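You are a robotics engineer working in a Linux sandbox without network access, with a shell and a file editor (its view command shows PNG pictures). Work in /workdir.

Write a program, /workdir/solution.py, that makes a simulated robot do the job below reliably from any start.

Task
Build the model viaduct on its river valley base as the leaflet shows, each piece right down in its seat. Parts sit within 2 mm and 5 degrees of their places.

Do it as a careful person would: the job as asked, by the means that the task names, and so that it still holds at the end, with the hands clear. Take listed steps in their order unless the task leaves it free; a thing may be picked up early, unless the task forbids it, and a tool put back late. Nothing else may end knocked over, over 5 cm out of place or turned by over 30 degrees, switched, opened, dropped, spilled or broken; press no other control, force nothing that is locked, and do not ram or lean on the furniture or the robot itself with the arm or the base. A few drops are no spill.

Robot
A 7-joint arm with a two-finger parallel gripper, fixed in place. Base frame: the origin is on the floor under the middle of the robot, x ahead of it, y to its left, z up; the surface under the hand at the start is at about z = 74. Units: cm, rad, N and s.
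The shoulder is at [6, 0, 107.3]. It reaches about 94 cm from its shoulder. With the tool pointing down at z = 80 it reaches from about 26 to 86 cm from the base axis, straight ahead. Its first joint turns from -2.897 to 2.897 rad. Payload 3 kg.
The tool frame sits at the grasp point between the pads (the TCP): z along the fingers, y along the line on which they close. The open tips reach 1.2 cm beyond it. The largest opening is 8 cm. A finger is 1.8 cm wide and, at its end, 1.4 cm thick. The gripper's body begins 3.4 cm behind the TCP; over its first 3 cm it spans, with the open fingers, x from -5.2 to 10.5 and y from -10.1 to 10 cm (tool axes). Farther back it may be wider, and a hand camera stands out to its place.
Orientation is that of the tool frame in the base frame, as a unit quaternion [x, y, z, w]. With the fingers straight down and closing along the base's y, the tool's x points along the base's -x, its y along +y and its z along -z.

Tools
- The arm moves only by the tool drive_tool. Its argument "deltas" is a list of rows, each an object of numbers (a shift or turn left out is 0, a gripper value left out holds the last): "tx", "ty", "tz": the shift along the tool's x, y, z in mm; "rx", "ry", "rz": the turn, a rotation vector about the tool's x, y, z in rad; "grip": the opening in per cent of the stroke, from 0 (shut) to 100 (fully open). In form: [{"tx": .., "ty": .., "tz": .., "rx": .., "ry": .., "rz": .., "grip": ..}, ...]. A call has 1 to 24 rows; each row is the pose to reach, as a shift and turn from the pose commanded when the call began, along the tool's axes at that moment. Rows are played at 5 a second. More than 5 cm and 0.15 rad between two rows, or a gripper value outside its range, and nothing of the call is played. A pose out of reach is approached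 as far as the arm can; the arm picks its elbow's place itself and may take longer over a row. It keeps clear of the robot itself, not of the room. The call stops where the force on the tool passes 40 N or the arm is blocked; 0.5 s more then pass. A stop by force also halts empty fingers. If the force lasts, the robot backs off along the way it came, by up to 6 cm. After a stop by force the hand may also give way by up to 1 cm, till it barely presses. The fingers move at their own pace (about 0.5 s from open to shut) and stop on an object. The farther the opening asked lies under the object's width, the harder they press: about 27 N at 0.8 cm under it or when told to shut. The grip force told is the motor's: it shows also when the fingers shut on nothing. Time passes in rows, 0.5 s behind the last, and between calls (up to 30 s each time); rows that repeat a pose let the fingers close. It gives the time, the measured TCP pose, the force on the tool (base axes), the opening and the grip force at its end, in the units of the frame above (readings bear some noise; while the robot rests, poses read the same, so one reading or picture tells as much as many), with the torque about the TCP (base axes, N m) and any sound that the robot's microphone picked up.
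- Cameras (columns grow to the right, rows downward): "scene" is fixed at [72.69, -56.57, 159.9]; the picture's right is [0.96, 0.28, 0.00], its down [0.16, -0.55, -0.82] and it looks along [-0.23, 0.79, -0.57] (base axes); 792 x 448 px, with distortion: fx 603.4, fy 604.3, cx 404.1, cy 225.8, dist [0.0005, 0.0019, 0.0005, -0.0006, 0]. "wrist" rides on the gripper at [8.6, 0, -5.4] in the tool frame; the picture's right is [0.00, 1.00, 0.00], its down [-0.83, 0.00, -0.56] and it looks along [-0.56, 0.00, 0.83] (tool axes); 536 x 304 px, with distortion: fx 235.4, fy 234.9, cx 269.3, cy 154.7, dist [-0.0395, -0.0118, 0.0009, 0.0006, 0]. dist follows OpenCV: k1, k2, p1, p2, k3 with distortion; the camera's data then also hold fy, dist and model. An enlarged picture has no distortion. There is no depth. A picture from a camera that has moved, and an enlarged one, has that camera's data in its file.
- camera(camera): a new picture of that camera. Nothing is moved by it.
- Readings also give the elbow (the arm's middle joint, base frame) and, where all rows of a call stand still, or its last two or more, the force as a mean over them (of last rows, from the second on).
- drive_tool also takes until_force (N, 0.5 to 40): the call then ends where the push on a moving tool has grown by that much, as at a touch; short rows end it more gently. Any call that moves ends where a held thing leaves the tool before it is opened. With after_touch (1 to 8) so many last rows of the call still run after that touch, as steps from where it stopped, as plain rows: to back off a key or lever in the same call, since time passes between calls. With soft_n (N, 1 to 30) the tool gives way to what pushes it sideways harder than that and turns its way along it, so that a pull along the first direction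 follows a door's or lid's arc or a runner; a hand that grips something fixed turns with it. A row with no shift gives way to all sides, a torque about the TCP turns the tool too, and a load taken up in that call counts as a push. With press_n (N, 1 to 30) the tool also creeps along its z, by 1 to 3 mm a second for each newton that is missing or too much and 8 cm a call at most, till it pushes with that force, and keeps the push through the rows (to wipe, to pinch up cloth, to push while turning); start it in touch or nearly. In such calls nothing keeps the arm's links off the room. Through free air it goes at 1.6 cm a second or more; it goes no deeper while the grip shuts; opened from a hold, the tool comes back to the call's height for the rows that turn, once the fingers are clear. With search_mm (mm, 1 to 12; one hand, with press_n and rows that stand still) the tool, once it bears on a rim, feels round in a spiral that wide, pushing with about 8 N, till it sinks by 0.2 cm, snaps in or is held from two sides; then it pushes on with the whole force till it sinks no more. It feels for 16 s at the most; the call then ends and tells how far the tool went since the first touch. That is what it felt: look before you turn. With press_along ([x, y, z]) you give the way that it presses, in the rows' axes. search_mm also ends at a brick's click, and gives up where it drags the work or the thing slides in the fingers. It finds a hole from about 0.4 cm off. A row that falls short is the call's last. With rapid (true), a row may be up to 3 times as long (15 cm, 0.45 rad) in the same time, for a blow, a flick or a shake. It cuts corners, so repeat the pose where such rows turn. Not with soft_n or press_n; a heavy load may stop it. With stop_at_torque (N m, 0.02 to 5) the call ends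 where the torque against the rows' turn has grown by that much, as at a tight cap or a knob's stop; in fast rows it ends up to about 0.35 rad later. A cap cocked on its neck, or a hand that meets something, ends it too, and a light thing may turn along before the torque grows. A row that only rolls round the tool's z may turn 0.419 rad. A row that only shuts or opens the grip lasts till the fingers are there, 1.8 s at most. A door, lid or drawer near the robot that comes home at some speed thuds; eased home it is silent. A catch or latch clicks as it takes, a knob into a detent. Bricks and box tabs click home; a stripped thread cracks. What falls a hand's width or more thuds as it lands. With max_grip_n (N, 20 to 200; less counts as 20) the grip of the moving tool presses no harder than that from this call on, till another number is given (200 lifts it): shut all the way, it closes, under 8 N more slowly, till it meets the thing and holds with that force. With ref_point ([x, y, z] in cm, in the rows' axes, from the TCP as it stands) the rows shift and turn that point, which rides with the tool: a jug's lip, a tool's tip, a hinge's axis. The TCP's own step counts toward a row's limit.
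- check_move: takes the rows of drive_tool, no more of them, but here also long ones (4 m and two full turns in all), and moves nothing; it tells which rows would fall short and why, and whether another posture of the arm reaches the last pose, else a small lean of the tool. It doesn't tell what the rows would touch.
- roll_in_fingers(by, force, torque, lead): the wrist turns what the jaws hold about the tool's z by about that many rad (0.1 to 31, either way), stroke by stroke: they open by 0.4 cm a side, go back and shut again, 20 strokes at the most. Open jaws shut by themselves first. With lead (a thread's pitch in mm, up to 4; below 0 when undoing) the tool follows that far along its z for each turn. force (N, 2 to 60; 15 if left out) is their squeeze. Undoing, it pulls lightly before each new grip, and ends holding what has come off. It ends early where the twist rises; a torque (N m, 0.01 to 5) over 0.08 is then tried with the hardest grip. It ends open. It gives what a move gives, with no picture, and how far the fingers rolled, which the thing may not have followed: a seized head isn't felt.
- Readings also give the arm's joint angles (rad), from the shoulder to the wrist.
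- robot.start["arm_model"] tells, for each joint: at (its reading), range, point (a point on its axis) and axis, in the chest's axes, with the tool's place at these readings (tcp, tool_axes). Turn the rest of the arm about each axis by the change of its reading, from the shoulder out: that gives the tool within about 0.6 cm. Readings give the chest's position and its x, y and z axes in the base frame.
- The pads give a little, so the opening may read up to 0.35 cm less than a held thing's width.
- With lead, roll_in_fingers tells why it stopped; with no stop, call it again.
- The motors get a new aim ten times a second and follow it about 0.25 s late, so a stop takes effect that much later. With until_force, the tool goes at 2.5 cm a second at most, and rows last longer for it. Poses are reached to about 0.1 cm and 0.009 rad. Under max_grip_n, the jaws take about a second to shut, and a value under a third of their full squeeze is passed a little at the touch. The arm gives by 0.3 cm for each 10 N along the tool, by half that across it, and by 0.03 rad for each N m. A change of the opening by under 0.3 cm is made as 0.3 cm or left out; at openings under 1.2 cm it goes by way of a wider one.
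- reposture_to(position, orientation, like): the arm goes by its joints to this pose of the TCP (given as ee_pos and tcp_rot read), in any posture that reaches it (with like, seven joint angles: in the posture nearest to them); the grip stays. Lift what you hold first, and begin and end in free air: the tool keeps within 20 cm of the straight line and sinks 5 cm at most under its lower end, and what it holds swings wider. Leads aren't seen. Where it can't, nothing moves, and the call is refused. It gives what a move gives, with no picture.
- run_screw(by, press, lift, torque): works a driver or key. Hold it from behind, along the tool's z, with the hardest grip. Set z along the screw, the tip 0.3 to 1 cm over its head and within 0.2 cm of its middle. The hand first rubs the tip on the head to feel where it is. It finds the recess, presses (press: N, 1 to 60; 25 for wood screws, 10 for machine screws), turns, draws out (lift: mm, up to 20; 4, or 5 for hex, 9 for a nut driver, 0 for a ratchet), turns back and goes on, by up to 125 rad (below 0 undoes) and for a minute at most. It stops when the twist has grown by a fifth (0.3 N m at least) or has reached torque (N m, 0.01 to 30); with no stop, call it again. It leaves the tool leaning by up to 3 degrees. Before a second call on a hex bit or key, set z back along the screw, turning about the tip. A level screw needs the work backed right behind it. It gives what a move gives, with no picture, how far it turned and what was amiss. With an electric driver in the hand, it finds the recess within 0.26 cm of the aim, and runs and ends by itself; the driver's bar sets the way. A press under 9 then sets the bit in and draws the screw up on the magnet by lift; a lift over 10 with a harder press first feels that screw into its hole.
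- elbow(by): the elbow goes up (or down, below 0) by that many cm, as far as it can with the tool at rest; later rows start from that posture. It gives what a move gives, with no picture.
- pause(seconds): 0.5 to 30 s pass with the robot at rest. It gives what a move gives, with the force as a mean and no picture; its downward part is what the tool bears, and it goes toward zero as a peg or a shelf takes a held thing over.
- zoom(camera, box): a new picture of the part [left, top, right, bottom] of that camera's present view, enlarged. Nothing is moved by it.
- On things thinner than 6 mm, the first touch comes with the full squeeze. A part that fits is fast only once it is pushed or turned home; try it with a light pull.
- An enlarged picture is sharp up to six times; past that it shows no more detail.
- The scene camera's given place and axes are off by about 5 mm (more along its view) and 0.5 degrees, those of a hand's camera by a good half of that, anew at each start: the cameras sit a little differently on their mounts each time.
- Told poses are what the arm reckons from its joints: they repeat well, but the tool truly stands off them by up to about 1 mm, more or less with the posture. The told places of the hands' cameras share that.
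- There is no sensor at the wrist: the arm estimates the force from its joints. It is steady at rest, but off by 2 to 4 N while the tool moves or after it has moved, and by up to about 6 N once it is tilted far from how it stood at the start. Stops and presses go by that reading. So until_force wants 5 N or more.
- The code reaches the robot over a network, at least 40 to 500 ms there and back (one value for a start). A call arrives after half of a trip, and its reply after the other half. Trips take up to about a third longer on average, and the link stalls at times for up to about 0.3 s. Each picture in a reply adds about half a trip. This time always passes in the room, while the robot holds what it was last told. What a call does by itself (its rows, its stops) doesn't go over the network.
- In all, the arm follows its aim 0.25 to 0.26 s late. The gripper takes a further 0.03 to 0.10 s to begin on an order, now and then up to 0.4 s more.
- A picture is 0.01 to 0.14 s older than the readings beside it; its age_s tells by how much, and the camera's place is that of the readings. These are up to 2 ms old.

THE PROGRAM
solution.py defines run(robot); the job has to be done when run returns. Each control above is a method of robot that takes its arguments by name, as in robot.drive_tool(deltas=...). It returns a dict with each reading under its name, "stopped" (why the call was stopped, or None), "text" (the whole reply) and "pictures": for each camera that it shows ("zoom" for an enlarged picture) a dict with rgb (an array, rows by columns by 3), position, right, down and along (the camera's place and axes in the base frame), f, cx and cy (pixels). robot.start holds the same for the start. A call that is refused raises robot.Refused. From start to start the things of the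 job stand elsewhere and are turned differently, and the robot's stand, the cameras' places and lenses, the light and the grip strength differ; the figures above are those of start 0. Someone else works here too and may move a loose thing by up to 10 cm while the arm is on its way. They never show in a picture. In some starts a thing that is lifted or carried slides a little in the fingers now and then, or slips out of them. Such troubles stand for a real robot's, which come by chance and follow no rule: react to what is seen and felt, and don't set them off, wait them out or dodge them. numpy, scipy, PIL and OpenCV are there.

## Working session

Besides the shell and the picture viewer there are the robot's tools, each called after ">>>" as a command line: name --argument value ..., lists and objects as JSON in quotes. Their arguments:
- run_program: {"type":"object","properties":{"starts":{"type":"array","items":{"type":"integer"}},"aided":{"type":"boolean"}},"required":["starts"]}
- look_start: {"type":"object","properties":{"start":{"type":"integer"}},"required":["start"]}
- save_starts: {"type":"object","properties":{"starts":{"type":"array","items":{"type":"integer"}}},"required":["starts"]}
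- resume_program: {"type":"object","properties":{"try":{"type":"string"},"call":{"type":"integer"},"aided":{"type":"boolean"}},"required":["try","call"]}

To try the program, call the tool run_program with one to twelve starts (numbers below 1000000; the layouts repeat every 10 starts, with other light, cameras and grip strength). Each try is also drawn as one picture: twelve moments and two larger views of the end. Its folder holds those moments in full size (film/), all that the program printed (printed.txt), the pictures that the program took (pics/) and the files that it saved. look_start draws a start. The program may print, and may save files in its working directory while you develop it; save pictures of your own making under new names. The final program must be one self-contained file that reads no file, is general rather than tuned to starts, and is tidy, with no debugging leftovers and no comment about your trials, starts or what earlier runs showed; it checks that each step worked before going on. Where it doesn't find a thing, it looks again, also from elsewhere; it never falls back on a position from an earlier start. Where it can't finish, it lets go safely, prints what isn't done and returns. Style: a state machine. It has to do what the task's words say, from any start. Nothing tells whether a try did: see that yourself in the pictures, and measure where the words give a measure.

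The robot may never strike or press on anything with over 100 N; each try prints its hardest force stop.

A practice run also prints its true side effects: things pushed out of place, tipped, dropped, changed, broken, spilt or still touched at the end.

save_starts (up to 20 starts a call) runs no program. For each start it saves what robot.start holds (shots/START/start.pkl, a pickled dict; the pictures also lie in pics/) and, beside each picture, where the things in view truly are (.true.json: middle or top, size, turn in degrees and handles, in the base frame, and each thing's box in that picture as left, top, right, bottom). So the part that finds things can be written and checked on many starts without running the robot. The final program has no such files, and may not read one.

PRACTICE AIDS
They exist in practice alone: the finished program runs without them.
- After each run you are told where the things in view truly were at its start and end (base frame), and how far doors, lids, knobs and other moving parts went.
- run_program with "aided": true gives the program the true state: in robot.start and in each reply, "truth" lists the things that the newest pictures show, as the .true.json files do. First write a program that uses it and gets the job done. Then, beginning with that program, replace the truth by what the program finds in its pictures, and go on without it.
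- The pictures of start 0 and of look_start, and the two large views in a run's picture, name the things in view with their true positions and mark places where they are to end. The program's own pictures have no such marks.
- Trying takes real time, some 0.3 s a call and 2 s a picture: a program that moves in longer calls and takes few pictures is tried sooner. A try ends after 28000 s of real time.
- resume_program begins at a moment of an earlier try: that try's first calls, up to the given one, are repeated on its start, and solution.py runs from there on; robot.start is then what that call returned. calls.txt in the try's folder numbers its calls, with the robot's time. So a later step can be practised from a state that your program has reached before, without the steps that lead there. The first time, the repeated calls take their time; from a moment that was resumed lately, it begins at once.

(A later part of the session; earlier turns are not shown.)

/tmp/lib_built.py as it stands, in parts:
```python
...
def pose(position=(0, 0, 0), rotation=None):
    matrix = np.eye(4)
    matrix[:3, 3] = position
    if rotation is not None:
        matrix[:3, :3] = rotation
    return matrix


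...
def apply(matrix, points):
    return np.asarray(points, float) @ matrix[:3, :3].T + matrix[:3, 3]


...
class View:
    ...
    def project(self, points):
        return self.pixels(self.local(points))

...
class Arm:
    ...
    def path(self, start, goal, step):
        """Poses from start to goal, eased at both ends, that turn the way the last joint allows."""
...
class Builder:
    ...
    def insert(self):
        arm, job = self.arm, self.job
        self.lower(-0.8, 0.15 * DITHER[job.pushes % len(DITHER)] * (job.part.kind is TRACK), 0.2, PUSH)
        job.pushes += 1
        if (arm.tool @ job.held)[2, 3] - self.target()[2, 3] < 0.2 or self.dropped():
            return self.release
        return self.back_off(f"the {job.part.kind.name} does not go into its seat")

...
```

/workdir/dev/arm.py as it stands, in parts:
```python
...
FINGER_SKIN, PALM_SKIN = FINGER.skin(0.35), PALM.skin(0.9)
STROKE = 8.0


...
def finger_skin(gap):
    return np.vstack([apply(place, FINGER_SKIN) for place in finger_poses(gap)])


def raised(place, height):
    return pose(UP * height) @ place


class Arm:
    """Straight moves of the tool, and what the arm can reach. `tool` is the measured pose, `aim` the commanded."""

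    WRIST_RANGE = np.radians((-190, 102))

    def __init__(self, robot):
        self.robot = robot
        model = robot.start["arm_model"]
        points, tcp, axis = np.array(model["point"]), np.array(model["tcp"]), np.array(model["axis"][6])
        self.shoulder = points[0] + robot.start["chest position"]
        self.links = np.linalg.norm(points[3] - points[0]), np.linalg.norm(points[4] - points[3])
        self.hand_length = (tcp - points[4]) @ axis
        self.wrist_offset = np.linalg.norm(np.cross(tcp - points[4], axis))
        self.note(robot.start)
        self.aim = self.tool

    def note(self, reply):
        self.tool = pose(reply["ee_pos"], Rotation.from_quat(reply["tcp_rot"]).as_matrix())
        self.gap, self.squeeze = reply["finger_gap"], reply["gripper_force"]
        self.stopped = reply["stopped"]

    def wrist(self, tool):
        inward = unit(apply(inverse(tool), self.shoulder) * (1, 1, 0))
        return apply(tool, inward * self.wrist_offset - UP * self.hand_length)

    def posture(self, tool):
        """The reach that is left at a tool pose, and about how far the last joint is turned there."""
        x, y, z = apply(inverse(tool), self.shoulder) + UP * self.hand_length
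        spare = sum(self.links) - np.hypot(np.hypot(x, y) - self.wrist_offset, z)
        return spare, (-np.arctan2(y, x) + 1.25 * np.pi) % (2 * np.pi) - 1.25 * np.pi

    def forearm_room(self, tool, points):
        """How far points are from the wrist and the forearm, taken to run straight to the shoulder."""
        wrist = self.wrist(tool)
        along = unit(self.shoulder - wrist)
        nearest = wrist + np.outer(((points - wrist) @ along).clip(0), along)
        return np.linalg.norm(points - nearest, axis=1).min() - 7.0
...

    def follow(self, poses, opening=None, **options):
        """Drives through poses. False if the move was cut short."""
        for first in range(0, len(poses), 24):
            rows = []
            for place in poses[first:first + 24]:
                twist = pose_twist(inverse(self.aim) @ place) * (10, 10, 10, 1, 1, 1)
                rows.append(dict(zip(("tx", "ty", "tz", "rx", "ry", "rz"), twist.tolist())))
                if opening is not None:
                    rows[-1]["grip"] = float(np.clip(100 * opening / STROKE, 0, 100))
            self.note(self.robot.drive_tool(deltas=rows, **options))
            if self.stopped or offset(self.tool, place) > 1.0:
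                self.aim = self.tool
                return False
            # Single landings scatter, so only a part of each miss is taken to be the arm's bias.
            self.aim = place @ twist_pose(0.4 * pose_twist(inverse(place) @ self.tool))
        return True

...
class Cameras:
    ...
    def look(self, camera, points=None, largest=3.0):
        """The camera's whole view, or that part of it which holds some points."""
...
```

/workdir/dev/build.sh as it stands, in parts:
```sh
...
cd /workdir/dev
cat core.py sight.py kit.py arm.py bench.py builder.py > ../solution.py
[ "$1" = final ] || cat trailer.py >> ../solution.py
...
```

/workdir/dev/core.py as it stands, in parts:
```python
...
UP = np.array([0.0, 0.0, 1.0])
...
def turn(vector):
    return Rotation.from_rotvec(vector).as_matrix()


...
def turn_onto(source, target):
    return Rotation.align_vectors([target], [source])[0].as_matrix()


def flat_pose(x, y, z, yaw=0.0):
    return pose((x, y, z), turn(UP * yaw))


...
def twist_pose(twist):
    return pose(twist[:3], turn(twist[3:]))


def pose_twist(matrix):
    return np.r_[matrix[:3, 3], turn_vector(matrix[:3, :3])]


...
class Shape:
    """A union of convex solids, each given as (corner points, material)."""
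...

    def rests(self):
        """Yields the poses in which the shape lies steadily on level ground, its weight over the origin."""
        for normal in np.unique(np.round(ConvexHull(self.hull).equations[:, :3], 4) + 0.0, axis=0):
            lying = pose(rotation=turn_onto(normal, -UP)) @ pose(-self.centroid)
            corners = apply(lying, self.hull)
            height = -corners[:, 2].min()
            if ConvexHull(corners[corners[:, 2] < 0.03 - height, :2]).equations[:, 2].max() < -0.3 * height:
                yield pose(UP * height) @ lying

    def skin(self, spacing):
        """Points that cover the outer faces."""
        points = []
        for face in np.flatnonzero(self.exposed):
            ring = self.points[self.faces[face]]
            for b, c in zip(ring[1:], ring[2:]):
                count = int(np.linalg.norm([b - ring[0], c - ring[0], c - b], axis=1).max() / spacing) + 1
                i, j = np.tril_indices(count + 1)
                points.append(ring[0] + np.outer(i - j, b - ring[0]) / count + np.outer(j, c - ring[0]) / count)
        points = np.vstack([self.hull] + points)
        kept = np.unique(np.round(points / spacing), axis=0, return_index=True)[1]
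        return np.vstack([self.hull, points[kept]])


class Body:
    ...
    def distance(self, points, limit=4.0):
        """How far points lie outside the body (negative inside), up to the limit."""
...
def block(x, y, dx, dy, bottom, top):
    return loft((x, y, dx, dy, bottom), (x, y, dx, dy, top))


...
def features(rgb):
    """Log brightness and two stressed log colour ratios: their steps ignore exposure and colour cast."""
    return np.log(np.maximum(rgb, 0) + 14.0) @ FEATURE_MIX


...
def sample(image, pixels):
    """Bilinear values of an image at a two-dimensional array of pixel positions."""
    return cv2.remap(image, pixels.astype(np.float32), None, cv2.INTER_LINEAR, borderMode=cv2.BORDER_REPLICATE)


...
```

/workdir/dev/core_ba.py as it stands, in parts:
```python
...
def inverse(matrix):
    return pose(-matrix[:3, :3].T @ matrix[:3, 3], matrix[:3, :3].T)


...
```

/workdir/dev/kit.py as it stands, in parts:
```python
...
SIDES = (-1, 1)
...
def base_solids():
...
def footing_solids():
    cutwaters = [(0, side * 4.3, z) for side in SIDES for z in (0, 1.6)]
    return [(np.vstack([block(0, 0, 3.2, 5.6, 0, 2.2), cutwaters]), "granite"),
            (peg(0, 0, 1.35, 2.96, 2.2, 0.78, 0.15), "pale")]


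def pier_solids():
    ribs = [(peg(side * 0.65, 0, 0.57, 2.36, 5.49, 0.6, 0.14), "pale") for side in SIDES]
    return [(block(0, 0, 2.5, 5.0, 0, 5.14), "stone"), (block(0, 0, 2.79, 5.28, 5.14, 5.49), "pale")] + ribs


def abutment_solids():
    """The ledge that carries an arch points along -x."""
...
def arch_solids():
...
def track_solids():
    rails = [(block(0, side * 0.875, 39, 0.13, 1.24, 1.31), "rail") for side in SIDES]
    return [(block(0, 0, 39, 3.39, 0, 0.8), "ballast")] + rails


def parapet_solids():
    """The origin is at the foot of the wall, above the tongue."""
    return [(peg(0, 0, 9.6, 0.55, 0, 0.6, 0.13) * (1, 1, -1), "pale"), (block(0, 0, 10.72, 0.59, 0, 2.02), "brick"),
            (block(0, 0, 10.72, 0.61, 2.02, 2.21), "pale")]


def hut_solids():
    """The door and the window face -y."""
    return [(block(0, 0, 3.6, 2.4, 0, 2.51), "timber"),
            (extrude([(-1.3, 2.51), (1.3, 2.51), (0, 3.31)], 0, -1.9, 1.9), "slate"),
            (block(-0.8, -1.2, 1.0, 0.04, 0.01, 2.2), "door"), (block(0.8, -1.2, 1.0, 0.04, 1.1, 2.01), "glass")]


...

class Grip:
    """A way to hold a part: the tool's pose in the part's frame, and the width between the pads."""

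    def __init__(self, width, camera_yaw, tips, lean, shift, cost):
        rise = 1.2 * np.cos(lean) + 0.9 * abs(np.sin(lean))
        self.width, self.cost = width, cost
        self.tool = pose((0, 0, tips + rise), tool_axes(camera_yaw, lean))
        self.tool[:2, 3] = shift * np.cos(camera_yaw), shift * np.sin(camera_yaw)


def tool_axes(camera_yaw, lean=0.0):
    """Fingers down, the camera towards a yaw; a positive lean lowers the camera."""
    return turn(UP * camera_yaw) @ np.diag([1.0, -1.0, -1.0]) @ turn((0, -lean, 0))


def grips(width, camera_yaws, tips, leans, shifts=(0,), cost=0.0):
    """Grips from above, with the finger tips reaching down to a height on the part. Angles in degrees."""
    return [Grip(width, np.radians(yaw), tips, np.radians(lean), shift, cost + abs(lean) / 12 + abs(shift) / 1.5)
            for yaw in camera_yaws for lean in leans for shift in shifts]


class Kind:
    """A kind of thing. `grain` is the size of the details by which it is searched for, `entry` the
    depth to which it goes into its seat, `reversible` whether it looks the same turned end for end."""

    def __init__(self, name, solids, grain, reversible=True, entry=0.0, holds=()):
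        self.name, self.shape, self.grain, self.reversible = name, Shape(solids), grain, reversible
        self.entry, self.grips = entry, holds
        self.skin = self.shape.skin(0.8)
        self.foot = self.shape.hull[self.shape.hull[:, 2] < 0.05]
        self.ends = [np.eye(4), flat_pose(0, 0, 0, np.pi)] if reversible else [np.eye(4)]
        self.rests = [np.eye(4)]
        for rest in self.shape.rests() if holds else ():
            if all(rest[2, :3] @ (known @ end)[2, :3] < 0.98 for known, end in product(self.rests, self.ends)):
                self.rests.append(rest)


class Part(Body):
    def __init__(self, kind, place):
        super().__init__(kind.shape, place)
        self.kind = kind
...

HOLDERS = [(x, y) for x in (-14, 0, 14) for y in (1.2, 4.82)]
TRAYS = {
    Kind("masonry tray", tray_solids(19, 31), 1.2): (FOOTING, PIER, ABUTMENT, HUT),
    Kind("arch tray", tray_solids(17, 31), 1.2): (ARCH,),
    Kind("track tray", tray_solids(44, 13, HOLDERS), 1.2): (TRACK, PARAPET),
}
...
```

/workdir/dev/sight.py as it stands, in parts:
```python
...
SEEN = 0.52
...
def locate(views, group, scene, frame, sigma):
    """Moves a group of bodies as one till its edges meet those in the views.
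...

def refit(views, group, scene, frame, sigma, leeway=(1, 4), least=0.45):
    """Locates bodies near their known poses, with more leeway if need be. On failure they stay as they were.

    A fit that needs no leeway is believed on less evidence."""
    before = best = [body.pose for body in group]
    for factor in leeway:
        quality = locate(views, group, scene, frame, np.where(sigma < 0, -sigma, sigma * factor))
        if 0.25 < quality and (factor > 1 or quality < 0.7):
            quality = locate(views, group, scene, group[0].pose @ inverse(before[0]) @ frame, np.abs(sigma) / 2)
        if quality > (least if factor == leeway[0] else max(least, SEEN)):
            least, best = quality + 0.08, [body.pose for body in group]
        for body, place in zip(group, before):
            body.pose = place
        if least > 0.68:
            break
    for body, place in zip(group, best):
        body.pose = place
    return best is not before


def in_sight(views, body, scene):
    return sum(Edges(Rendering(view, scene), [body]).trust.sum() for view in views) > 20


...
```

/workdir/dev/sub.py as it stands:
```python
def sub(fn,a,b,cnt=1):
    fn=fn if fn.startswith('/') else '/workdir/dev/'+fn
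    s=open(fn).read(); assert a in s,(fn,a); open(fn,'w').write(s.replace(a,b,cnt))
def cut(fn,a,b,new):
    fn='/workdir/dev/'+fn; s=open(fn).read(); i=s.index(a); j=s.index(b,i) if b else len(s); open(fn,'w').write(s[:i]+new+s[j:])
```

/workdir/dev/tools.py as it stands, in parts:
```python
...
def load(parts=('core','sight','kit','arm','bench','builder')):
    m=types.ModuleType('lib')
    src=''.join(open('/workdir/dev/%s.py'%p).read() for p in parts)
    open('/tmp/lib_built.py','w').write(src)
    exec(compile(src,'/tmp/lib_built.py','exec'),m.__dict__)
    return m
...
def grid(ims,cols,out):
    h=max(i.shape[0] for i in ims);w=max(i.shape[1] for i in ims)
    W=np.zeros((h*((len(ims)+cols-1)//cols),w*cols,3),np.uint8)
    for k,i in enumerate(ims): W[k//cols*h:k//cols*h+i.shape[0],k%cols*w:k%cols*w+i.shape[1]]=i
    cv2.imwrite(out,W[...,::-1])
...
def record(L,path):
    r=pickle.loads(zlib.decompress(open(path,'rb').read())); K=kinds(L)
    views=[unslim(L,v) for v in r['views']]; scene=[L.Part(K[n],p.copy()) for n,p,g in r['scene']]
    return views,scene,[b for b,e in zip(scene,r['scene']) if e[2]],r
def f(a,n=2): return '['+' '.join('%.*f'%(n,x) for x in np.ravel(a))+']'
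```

```bash
cat > /tmp/hut2.py <<'E'
import sys; sys.path.insert(0,'/workdir/dev')
import tools, numpy as np, glob, cv2
L=tools.load(); ims=[]
for r in ['019_start36','019_start32','018_start5','019_start33','019_start34']:
    fs=sorted(glob.glob('/workdir/runs/'+r+'/dbg/*_cal.pkl'))
    views,scene,_,rec=tools.record(L,fs[1])
    hut=[b for b in scene if b.kind is L.HUT][0]
    for v in views[2:]:
        c=v.project(hut.middle).astype(int)
        im=cv2.getRectSubPix(v.rgb.astype(np.uint8),(64,48),(float(c[0]),float(c[1])))
        im=cv2.resize(im,None,fx=3.5,fy=3.5,interpolation=cv2.INTER_CUBIC)
        d=L.apply(L.inverse(hut.pose),v.pose[:3,3]); cv2.putText(im,'%s cam y%.0f x%.0f'%(r[-2:],d[1],d[0]),(3,14),0,.45,(255,255,0),1)
        ims.append(im)
tools.grid(ims,4,'/tmp/h.jpg')
E
python3 /tmp/hut2.py
```

```text
(no output)
```

View /tmp/h.jpg

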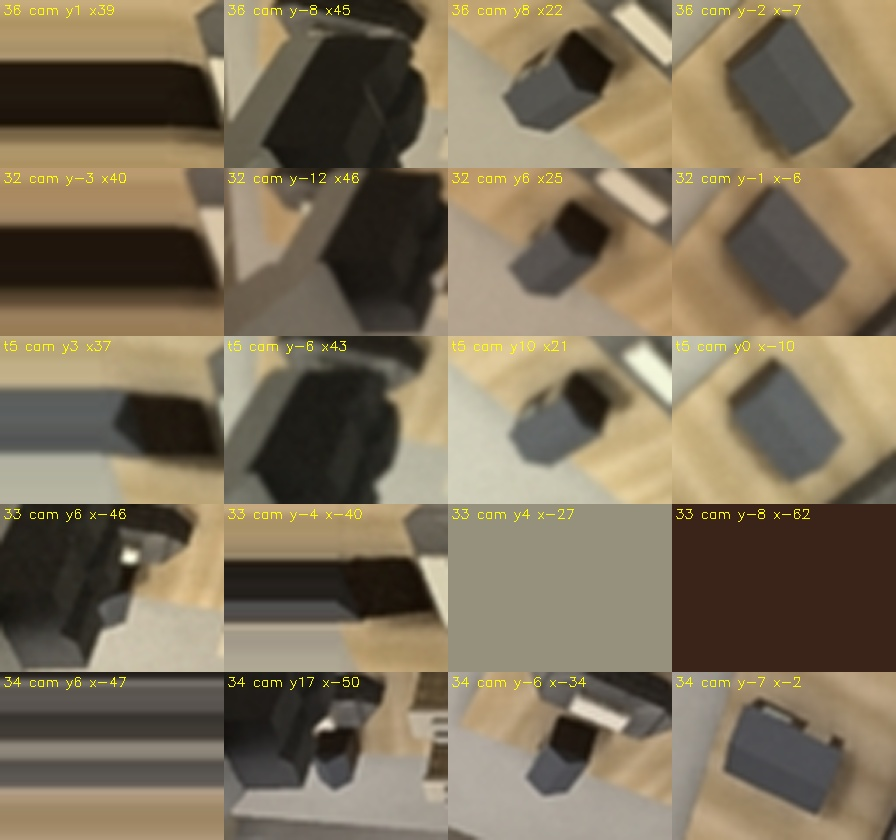

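```bash
cd /workdir/dev
cat > /tmp/p1.py <<'E'
import sys; sys.path.insert(0,'/workdir/dev')
from sub import sub,cut
cut('sight.py','def refit(','def in_sight','''def refit(views, group, scene, frame, priors, least=0.45):
    """Locates bodies near their known poses. On failure they stay as they were.

    `priors` are the ways in which they may be off, the likeliest first. A later one has to fit clearly better."""
    before = best = [body.pose for body in group]
    for rank, sigma in enumerate(priors):
        quality = locate(views, group, scene, frame, sigma)
        if 0.25 < quality and (rank or quality < 0.7):
            moved = group[0].pose @ inverse(before[0]) @ frame
            quality = locate(views, group, scene, moved, np.min(priors, axis=0) / 2)
        if quality > (max(least, SEEN) if rank else least):
            least, best = quality + 0.08, [body.pose for body in group]
        for body, place in zip(group, before):
            body.pose = place
        if least > 0.68:
            break
    for body, place in zip(group, best):
        body.pose = place
    return best is not before


def brightness(view, points):
    return features(sample(view.rgb, view.project(points)[None]))[0, :, 0]


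''')
cut('core.py','    def rests(self):','    def skin(','''    def rests(self, steadiness):
        """Yields the poses in which the shape lies on level ground, its weight over the origin, and takes some tilt."""
        for normal in np.unique(np.round(ConvexHull(self.hull).equations[:, :3], 4) + 0.0, axis=0):
            lying = pose(rotation=turn_onto(normal, -UP)) @ pose(-self.centroid)
            corners = apply(lying, self.hull)
            height = -corners[:, 2].min()
            if ConvexHull(corners[corners[:, 2] < 0.03 - height, :2]).equations[:, 2].max() < -steadiness * height:
                yield pose(UP * height) @ lying

''')
cut('kit.py','class Grip:','HOLDERS = ','''class Grip:
    """A way to hold a part: the tool's pose in the part's frame, the width between the pads,
    and the numbers of the part's lies in which it can be used."""

    def __init__(self, tool, width, cost, lies=(0,)):
        self.tool, self.width, self.cost, self.lies = tool, width, cost, set(lies)


def tool_axes(camera_yaw, lean=0.0):
    """Fingers down, the camera towards a yaw; a positive lean lowers the camera."""
    return turn(UP * camera_yaw) @ np.diag([1.0, -1.0, -1.0]) @ turn((0, -lean, 0))


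def from_above(width, camera_yaws, tips, leans, shifts=(0,), cost=0.0):
    """Grips on an upright part, with the finger tips reaching down to a height on it. Angles in degrees."""
    grips = []
    for yaw, lean, shift in product(np.radians(camera_yaws), np.radians(leans), shifts):
        height = tips + 1.2 * np.cos(lean) + 0.9 * abs(np.sin(lean))
        tool = pose((shift * np.cos(yaw), shift * np.sin(yaw), height), tool_axes(yaw, lean))
        grips.append(Grip(tool, width, cost + abs(lean) / 0.21 + abs(shift) / 1.5))
    return grips


class Kind:
    """A kind of thing.

    grain       the size of the details by which it is searched for
    reversible  whether it looks the same turned end for end
    entry       the depth to which it goes into its seat
    grips       those by which it is put into its seat
    clasps      boxes whose two faces across an axis the jaws can close on, as (axis, corners)
    lies        the ways it can be set down, upright first
    rests       those of them in which it may be found after a fall"""

    def __init__(self, name, solids, grain, reversible=True, entry=0.0, grips=(), clasps=(), steadiness=0.3):
        self.name, self.shape, self.grain, self.reversible = name, Shape(solids), grain, reversible
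        self.entry, self.grips, self.clasps = entry, grips, clasps
        self.skin = self.shape.skin(0.8)
        self.foot = self.shape.hull[self.shape.hull[:, 2] < 0.05]
        self.ends = [np.eye(4), flat_pose(0, 0, 0, np.pi)] if reversible else [np.eye(4)]
        self.lies = self.distinct(self.shape.rests(steadiness) if grips else (), self.ends[:1])
        self.rests = self.distinct(self.shape.rests(0.3) if grips else (), self.ends)

    def distinct(self, lies, ends):
        kept = [pose(-UP * self.shape.low[2])]
        for lie in lies:
            if all(lie[2, :3] @ (known @ end)[2, :3] < 0.98 for known, end in product(kept, ends)):
                kept.append(lie)
        return kept


class Part(Body):
    def __init__(self, kind, place):
        super().__init__(kind.shape, place)
        self.kind, self.stopovers = kind, 0

    @property
    def lie(self):
        """The number of the nearest of its kind's lies."""
        return int(np.argmax([lie[2, :3] @ self.pose[2, :3] for lie in self.kind.lies]))

    @property
    def up(self):
        """The direction in it that would point straight up if it were not propped."""
        return self.pose[:3, :3] @ self.kind.lies[self.lie][2, :3]

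    def turned(self, rotation):
        return pose(self.middle, rotation) @ pose(-self.middle) @ self.pose

    def overlaps(self, bodies, depth=0.2):
        skin = apply(self.pose, self.kind.skin)
        apart = min(2.5, 0.4 + (self.shape.high - self.shape.low).min())
        return any(np.mean(body.distance(skin, 0.1) < -depth) > 0.02 or
                   (body.kind is self.kind and np.linalg.norm(body.middle - self.middle) < apart)
                   for body in bodies if body is not self and body.kind not in TRAYS)


TOP = Shape([(block(0, 0, 400, 400, -2, 0), "table")])
BASE = Kind("base", base_solids(), 1.3, reversible=False)
FOOTING = Kind("pier footing", footing_solids(), 0.45, entry=0.8,
               grips=from_above(3.2, (90, 270), 0.4, (0, 12, -12)),
               clasps=[(0, block(0, 0, 3.2, 5.6, 0, 2.2)), (2, block(0, 0, 1.1, 2.7, 0, 2.98))])
PIER = Kind("pier", pier_solids(), 0.4, entry=0.8,
            grips=from_above(2.5, (90, 270), 2.7, (0, 12, -12)),
            clasps=[(axis, block(0, 0, 2.5, 5.0, 0, 5.14)) for axis in (0, 1)])
ABUTMENT = Kind("abutment", abutment_solids(), 0.5, reversible=False, entry=0.8,
                grips=from_above(5.8, (180,), 10.7, (0, 8, 16, -8, -16))
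                + from_above(5.8, (0,), 10.7, (0, 16, -16), cost=1)
                + from_above(3.4, (90, 270), 10.5, (0, 12, -12), cost=2),
                clasps=[(axis, block(0, 0, 3.39, 5.0, 5.49, 11.12)) for axis in (0, 1)])
ARCH = Kind("arch", arch_solids(), 0.45, entry=0.6,
            grips=from_above(5.8, (0, 180), 5.1, (0, 10, 20, 25, 30, 35, 40, -10, -20), (0, 1.5, 3, 4.2)),
            clasps=[(1, block(0, 0, 10.72, 5.79, 5.65, 6.61))]
            + [(2, block(side * 4.765, 0, 1.19, 5.0, 0, 6.61)) for side in SIDES])
TRACK = Kind("track", track_solids(), 0.7, entry=0.6, grips=from_above(3.4, (0, 180), 0.22, (0,)))
PARAPET = Kind("parapet", parapet_solids(), 0.3, entry=0.6, steadiness=0.04,
               grips=from_above(0.6, (0, 180), 1.5, (0, 8, 14, -8, -14)),
               clasps=[(1, block(0, 0, 10.72, 0.6, 0, 2.21)), (2, block(0, 0, 9.3, 0.6, -0.6, 2.21))])
HUT = Kind("hut", hut_solids(), 0.35, reversible=False, entry=0.7,
           grips=from_above(3.8, (270,), 1.0, (15, 20, 25, 30)),
           clasps=[(axis, block(0, 0, 3.6, 2.4, 0, 2.51)) for axis in (0, 1)])

PIECES = (FOOTING, PIER, ABUTMENT, ARCH, TRACK, PARAPET, HUT)

# A point on the hut's door and one on the plain wall beside it.
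DOOR_AND_WALL = ((-0.8, -1.2, 0.6), (0.8, -1.2, 0.6))

''')
sub('arm.py','''def raised(place, height):
    return pose(UP * height) @ place
''','''def raised(place, height):
    return pose(UP * height) @ place


def clasp(kind, box, axis, tool):
    """The grip that comes nearest to a tool pose while the hand stays off the part and the ground, or None."""
    low, high = box.min(axis=0), box.max(axis=0)
    width = high[axis] - low[axis]
    lies = {number: lie @ tool for number, lie in enumerate(kind.lies)}
    lies = {number: place for number, place in lies.items() if place[2, 2] < -0.55 and abs(place[2, 1]) < 0.2}
    if not lies:
        return None
    back = max((room - apply(place, points)[:, 2].min()) / -place[2, 2] for place in lies.values()
               for room, points in ((0.15, finger_skin(width + 1.8)), (0.75, PALM_SKIN)))
    part = Body(kind.shape, np.eye(4))
    for more in np.arange(0, 2.5, 0.4):
        drawn = tool @ pose(-UP * (max(back, 0) + more))
        pad = apply(drawn, PAD)
        area = PAD_AREA * np.mean(((pad > low) & (pad < high)).all(axis=1))
        if area < min(0.8, 0.36 * (high - low).min() ** 2):
            break
        if (part.distance(apply(drawn, PALM_SKIN), 0.5).min() > 0.35
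                and part.distance(apply(drawn, finger_skin(width + 0.35)), 0.1).min() > 0):
            cost = 1 / np.sqrt(area) + np.linalg.norm(drawn[:3, 3] - kind.shape.centroid) / 3
            return Grip(drawn, width, cost + 3 * min(1 + place[2, 2] for place in lies.values()), lies)
    return None


@lru_cache(maxsize=None)
def all_round(kind):
    """Grips from all sides of a part. Those that serve in two lies can turn it from one to the other."""
    grips = []
    angles = np.radians(np.add.outer((0, 90, 180, 270), (0, 20, 35, 45, 55, 70))).ravel()
    for axis, box in kind.clasps:
        middle, size = box.mean(axis=0), np.ptp(box, axis=0)
        spans = (size / 2 - 0.7).clip(0) * (np.arange(3) != axis)
        sites = product(*(np.unique(np.linspace(-span, span, 5 if span > 3 else 3)) for span in spans))
        for site, side, angle in product(sites, SIDES, angles):
            closing = side * np.eye(3)[axis]
            along = turn(closing * angle) @ np.eye(3)[axis - 1]
            tool = pose(middle + site, np.column_stack([np.cross(closing, along), closing, along]))
            grips.append(clasp(kind, box, axis, tool))
    return sorted(filter(None, grips), key=lambda grip: grip.cost)


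def stopover_plans(kind, lie):
    """Yields (grips, next lie, grips to go on with) for a part in some lie, first what brings it nearest to upright."""
    easiest = sorted(kind.grips, key=lambda grip: grip.cost)[:2]
    if lie == 0:
        yield kind.grips, 0, easiest
    grips, turns = all_round(kind), [0] + [np.inf] * (len(kind.lies) - 1)
    for grip in grips * 3:
        for number in grip.lies:
            turns[number] = min(turns[number], 1 + min(turns[other] for other in grip.lies))
    for goal in np.argsort(turns):
        if turns[goal] < turns[lie] or goal == lie:
            onward = {tuple(grip.tool[:3, :3].round(1).flat): grip for grip in grips[::-1]
                      if goal in grip.lies and min(turns[other] for other in grip.lies) < turns[goal]}
            yield [grip for grip in grips if {lie, goal} <= grip.lies], goal, list(onward.values()) if goal else easiest
''')
sub('arm.py','''STROKE = 8.0
''','''PAD = np.array([(x, 0, z) for x in np.linspace(-0.85, 0.85, 18) for z in np.linspace(-0.9, 1.15, 21)])
PAD_AREA, STROKE = 3.9, 8.0
''')
sub('arm.py','def follow(self, poses, opening=None, **options):\n        """Drives through poses. False if the move was cut short."""','def follow(self, poses, opening=None, touching=False, **options):\n        """Drives through poses. False if the move was cut short."""')
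sub('arm.py','self.aim = place @ twist_pose(0.4 * pose_twist(inverse(place) @ self.tool))','self.aim = place if touching else place @ twist_pose(0.4 * pose_twist(inverse(place) @ self.tool))')
E
python3 /tmp/p1.py; cat > /tmp/t1.py <<'E'
import sys,time; sys.path.insert(0,'/workdir/dev')
import tools, numpy as np
from collections import Counter
L=tools.load(('core','sight','kit','arm'))
for k in L.PIECES:
    t=time.time(); g=L.all_round(k)
    print(k.name,len(g),'%.1fs'%(time.time()-t),[tools.f(r[2,:3],1) for r in k.lies])
    print('   ',dict(Counter(tuple(sorted(x.lies)) for x in g)))
    for lie in range(len(k.lies)):
        print('      lie',lie,[(len(a),int(b),len(c),'%.1f'%a[0].cost if a else '') for a,b,c in L.stopover_plans(k,lie)])
E
python3 /tmp/t1.py
```

```text
pier footing 196 0.1s ['[0.0 0.0 1.0]', '[1.0 0.0 0.0]', '[0.6 0.0 -0.8]', '[-0.6 0.0 -0.8]', '[-1.0 0.0 0.0]']
    {(0,): 116, (4,): 40, (1,): 40}
      lie 0 [(6, 0, 2, '0.0'), (116, 0, 2, '0.6')]
      lie 1 [(0, 0, 2, ''), (40, 1, 0, '0.8')]
      lie 2 [(0, 0, 2, ''), (0, 2, 0, '')]
      lie 3 [(0, 0, 2, ''), (0, 3, 0, '')]
      lie 4 [(0, 0, 2, ''), (40, 4, 0, '0.8')]
pier 562 0.3s ['[0.0 0.0 1.0]', '[1.0 0.0 0.0]', '[0.0 1.0 0.0]', '[0.0 -1.0 0.0]', '[-1.0 0.0 0.0]']
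    {(3,): 94, (2,): 94, (1,): 84, (4,): 84, (0,): 108, (0, 2): 31, (0, 3): 31, (0, 1): 18, (0, 4): 18}
      lie 0 [(6, 0, 2, '0.0'), (206, 0, 2, '0.7')]
      lie 1 [(18, 0, 2, '1.3'), (102, 1, 3, '0.6')]
      lie 2 [(31, 0, 2, '1.3'), (125, 2, 5, '0.6')]
      lie 3 [(31, 0, 2, '1.3'), (125, 3, 5, '0.6')]
      lie 4 [(18, 0, 2, '1.3'), (102, 4, 3, '0.6')]
abutment 314 0.8s ['[0.0 0.0 1.0]', '[1.0 0.0 -0.1]', '[0.0 1.0 0.0]', '[0.0 -1.0 0.0]', '[-1.0 0.0 0.0]']
    {(4,): 47, (1,): 70, (2,): 48, (3,): 48, (0, 4): 20, (0,): 13, (0, 2): 26, (0, 3): 26, (0, 1): 16}
      lie 0 [(14, 0, 2, '0.0'), (101, 0, 2, '1.3')]
      lie 1 [(16, 0, 2, '1.9'), (86, 1, 3, '0.7')]
      lie 2 [(26, 0, 2, '1.7'), (74, 2, 6, '1.2')]
      lie 3 [(26, 0, 2, '1.7'), (74, 3, 6, '1.2')]
      lie 4 [(20, 0, 2, '1.3'), (67, 4, 4, '0.6')]
arch 266 0.3s ['[0.0 0.0 1.0]', '[1.0 0.0 0.0]', '[0.0 1.0 0.1]', '[-0.0 0.0 -1.0]', '[0.0 -1.0 0.1]', '[-1.0 0.0 0.0]']
    {(0,): 30, (5,): 35, (1,): 35, (0, 5): 23, (0, 1): 23, (4,): 36, (2,): 36, (2, 5): 12, (1, 2): 12, (4, 5): 12, (1, 4): 12}
      lie 0 [(72, 0, 2, '0.0'), (76, 0, 2, '1.3')]
      lie 1 [(23, 0, 2, '1.8'), (82, 1, 6, '1.6')]
      lie 2 [(0, 0, 2, ''), (12, 1, 6, '2.8'), (12, 5, 6, '2.8'), (60, 2, 10, '2.3')]
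      lie 3 [(0, 0, 2, ''), (0, 1, 6, ''), (0, 5, 6, ''), (0, 2, 10, ''), (0, 4, 10, ''), (0, 3, 0, '')]
      lie 4 [(0, 0, 2, ''), (12, 1, 6, '2.8'), (12, 5, 6, '2.8'), (60, 4, 10, '2.3')]
      lie 5 [(23, 0, 2, '1.8'), (82, 5, 6, '1.6')]
track 0 0.0s ['[0.0 0.0 1.0]', '[-0.0 0.0 -1.0]']
    {}
      lie 0 [(2, 0, 2, '0.0'), (0, 0, 2, '')]
      lie 1 [(0, 0, 2, ''), (0, 1, 0, '')]
parapet 564 0.4s ['[0.0 0.0 1.0]', '[1.0 0.0 0.0]', '[0.0 1.0 0.0]', '[-0.0 0.0 -1.0]', '[0.0 -1.0 0.0]', '[-1.0 0.0 0.0]']
    {(3,): 90, (0,): 90, (5,): 68, (1,): 68, (3, 5): 41, (1, 3): 41, (0, 1): 43, (0, 5): 43, (4,): 30, (2,): 30, (1, 2): 5, (2, 5): 5, (4, 5): 5, (1, 4): 5}
      lie 0 [(10, 0, 2, '0.0'), (176, 0, 2, '0.6')]
      lie 1 [(43, 0, 2, '1.3'), (162, 1, 4, '1.3')]
      lie 2 [(0, 0, 2, ''), (5, 1, 4, '3.4'), (5, 5, 4, '3.4'), (40, 2, 4, '1.5')]
      lie 3 [(0, 0, 2, ''), (41, 1, 4, '1.3'), (41, 5, 4, '1.3'), (172, 3, 8, '0.5')]
      lie 4 [(0, 0, 2, ''), (5, 1, 4, '3.4'), (5, 5, 4, '3.4'), (40, 4, 4, '1.5')]
      lie 5 [(43, 0, 2, '1.3'), (162, 5, 4, '1.3')]
hut 534 0.3s ['[0.0 0.0 1.0]', '[1.0 0.0 0.0]', '[0.0 1.0 0.0]', '[0.0 0.5 -0.9]', '[0.0 -0.5 -0.9]', '[0.0 -1.0 0.0]', '[-1.0 0.0 0.0]']
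    {(0,): 108, (6,): 80, (1,): 80, (2,): 36, (5,): 36, (4,): 18, (3,): 18, (2, 3): 40, (4, 5): 39, (3, 4): 36, (0, 6): 15, (0, 1): 15, (0, 5): 7, (0, 2): 6}
      lie 0 [(4, 0, 2, '1.2'), (151, 0, 2, '0.6')]
      lie 1 [(15, 0, 2, '1.6'), (95, 1, 3, '0.6')]
      lie 2 [(6, 0, 2, '1.8'), (82, 2, 2, '0.6')]
      lie 3 [(0, 0, 2, ''), (0, 1, 3, ''), (40, 2, 2, '0.8'), (0, 5, 2, ''), (0, 6, 3, ''), (94, 3, 5, '0.6')]
      lie 4 [(0, 0, 2, ''), (0, 1, 3, ''), (0, 2, 2, ''), (39, 5, 2, '0.8'), (0, 6, 3, ''), (93, 4, 5, '0.6')]
      lie 5 [(7, 0, 2, '1.8'), (82, 5, 2, '0.6')]
      lie 6 [(15, 0, 2, '1.6'), (95, 6, 3, '0.6')]
```

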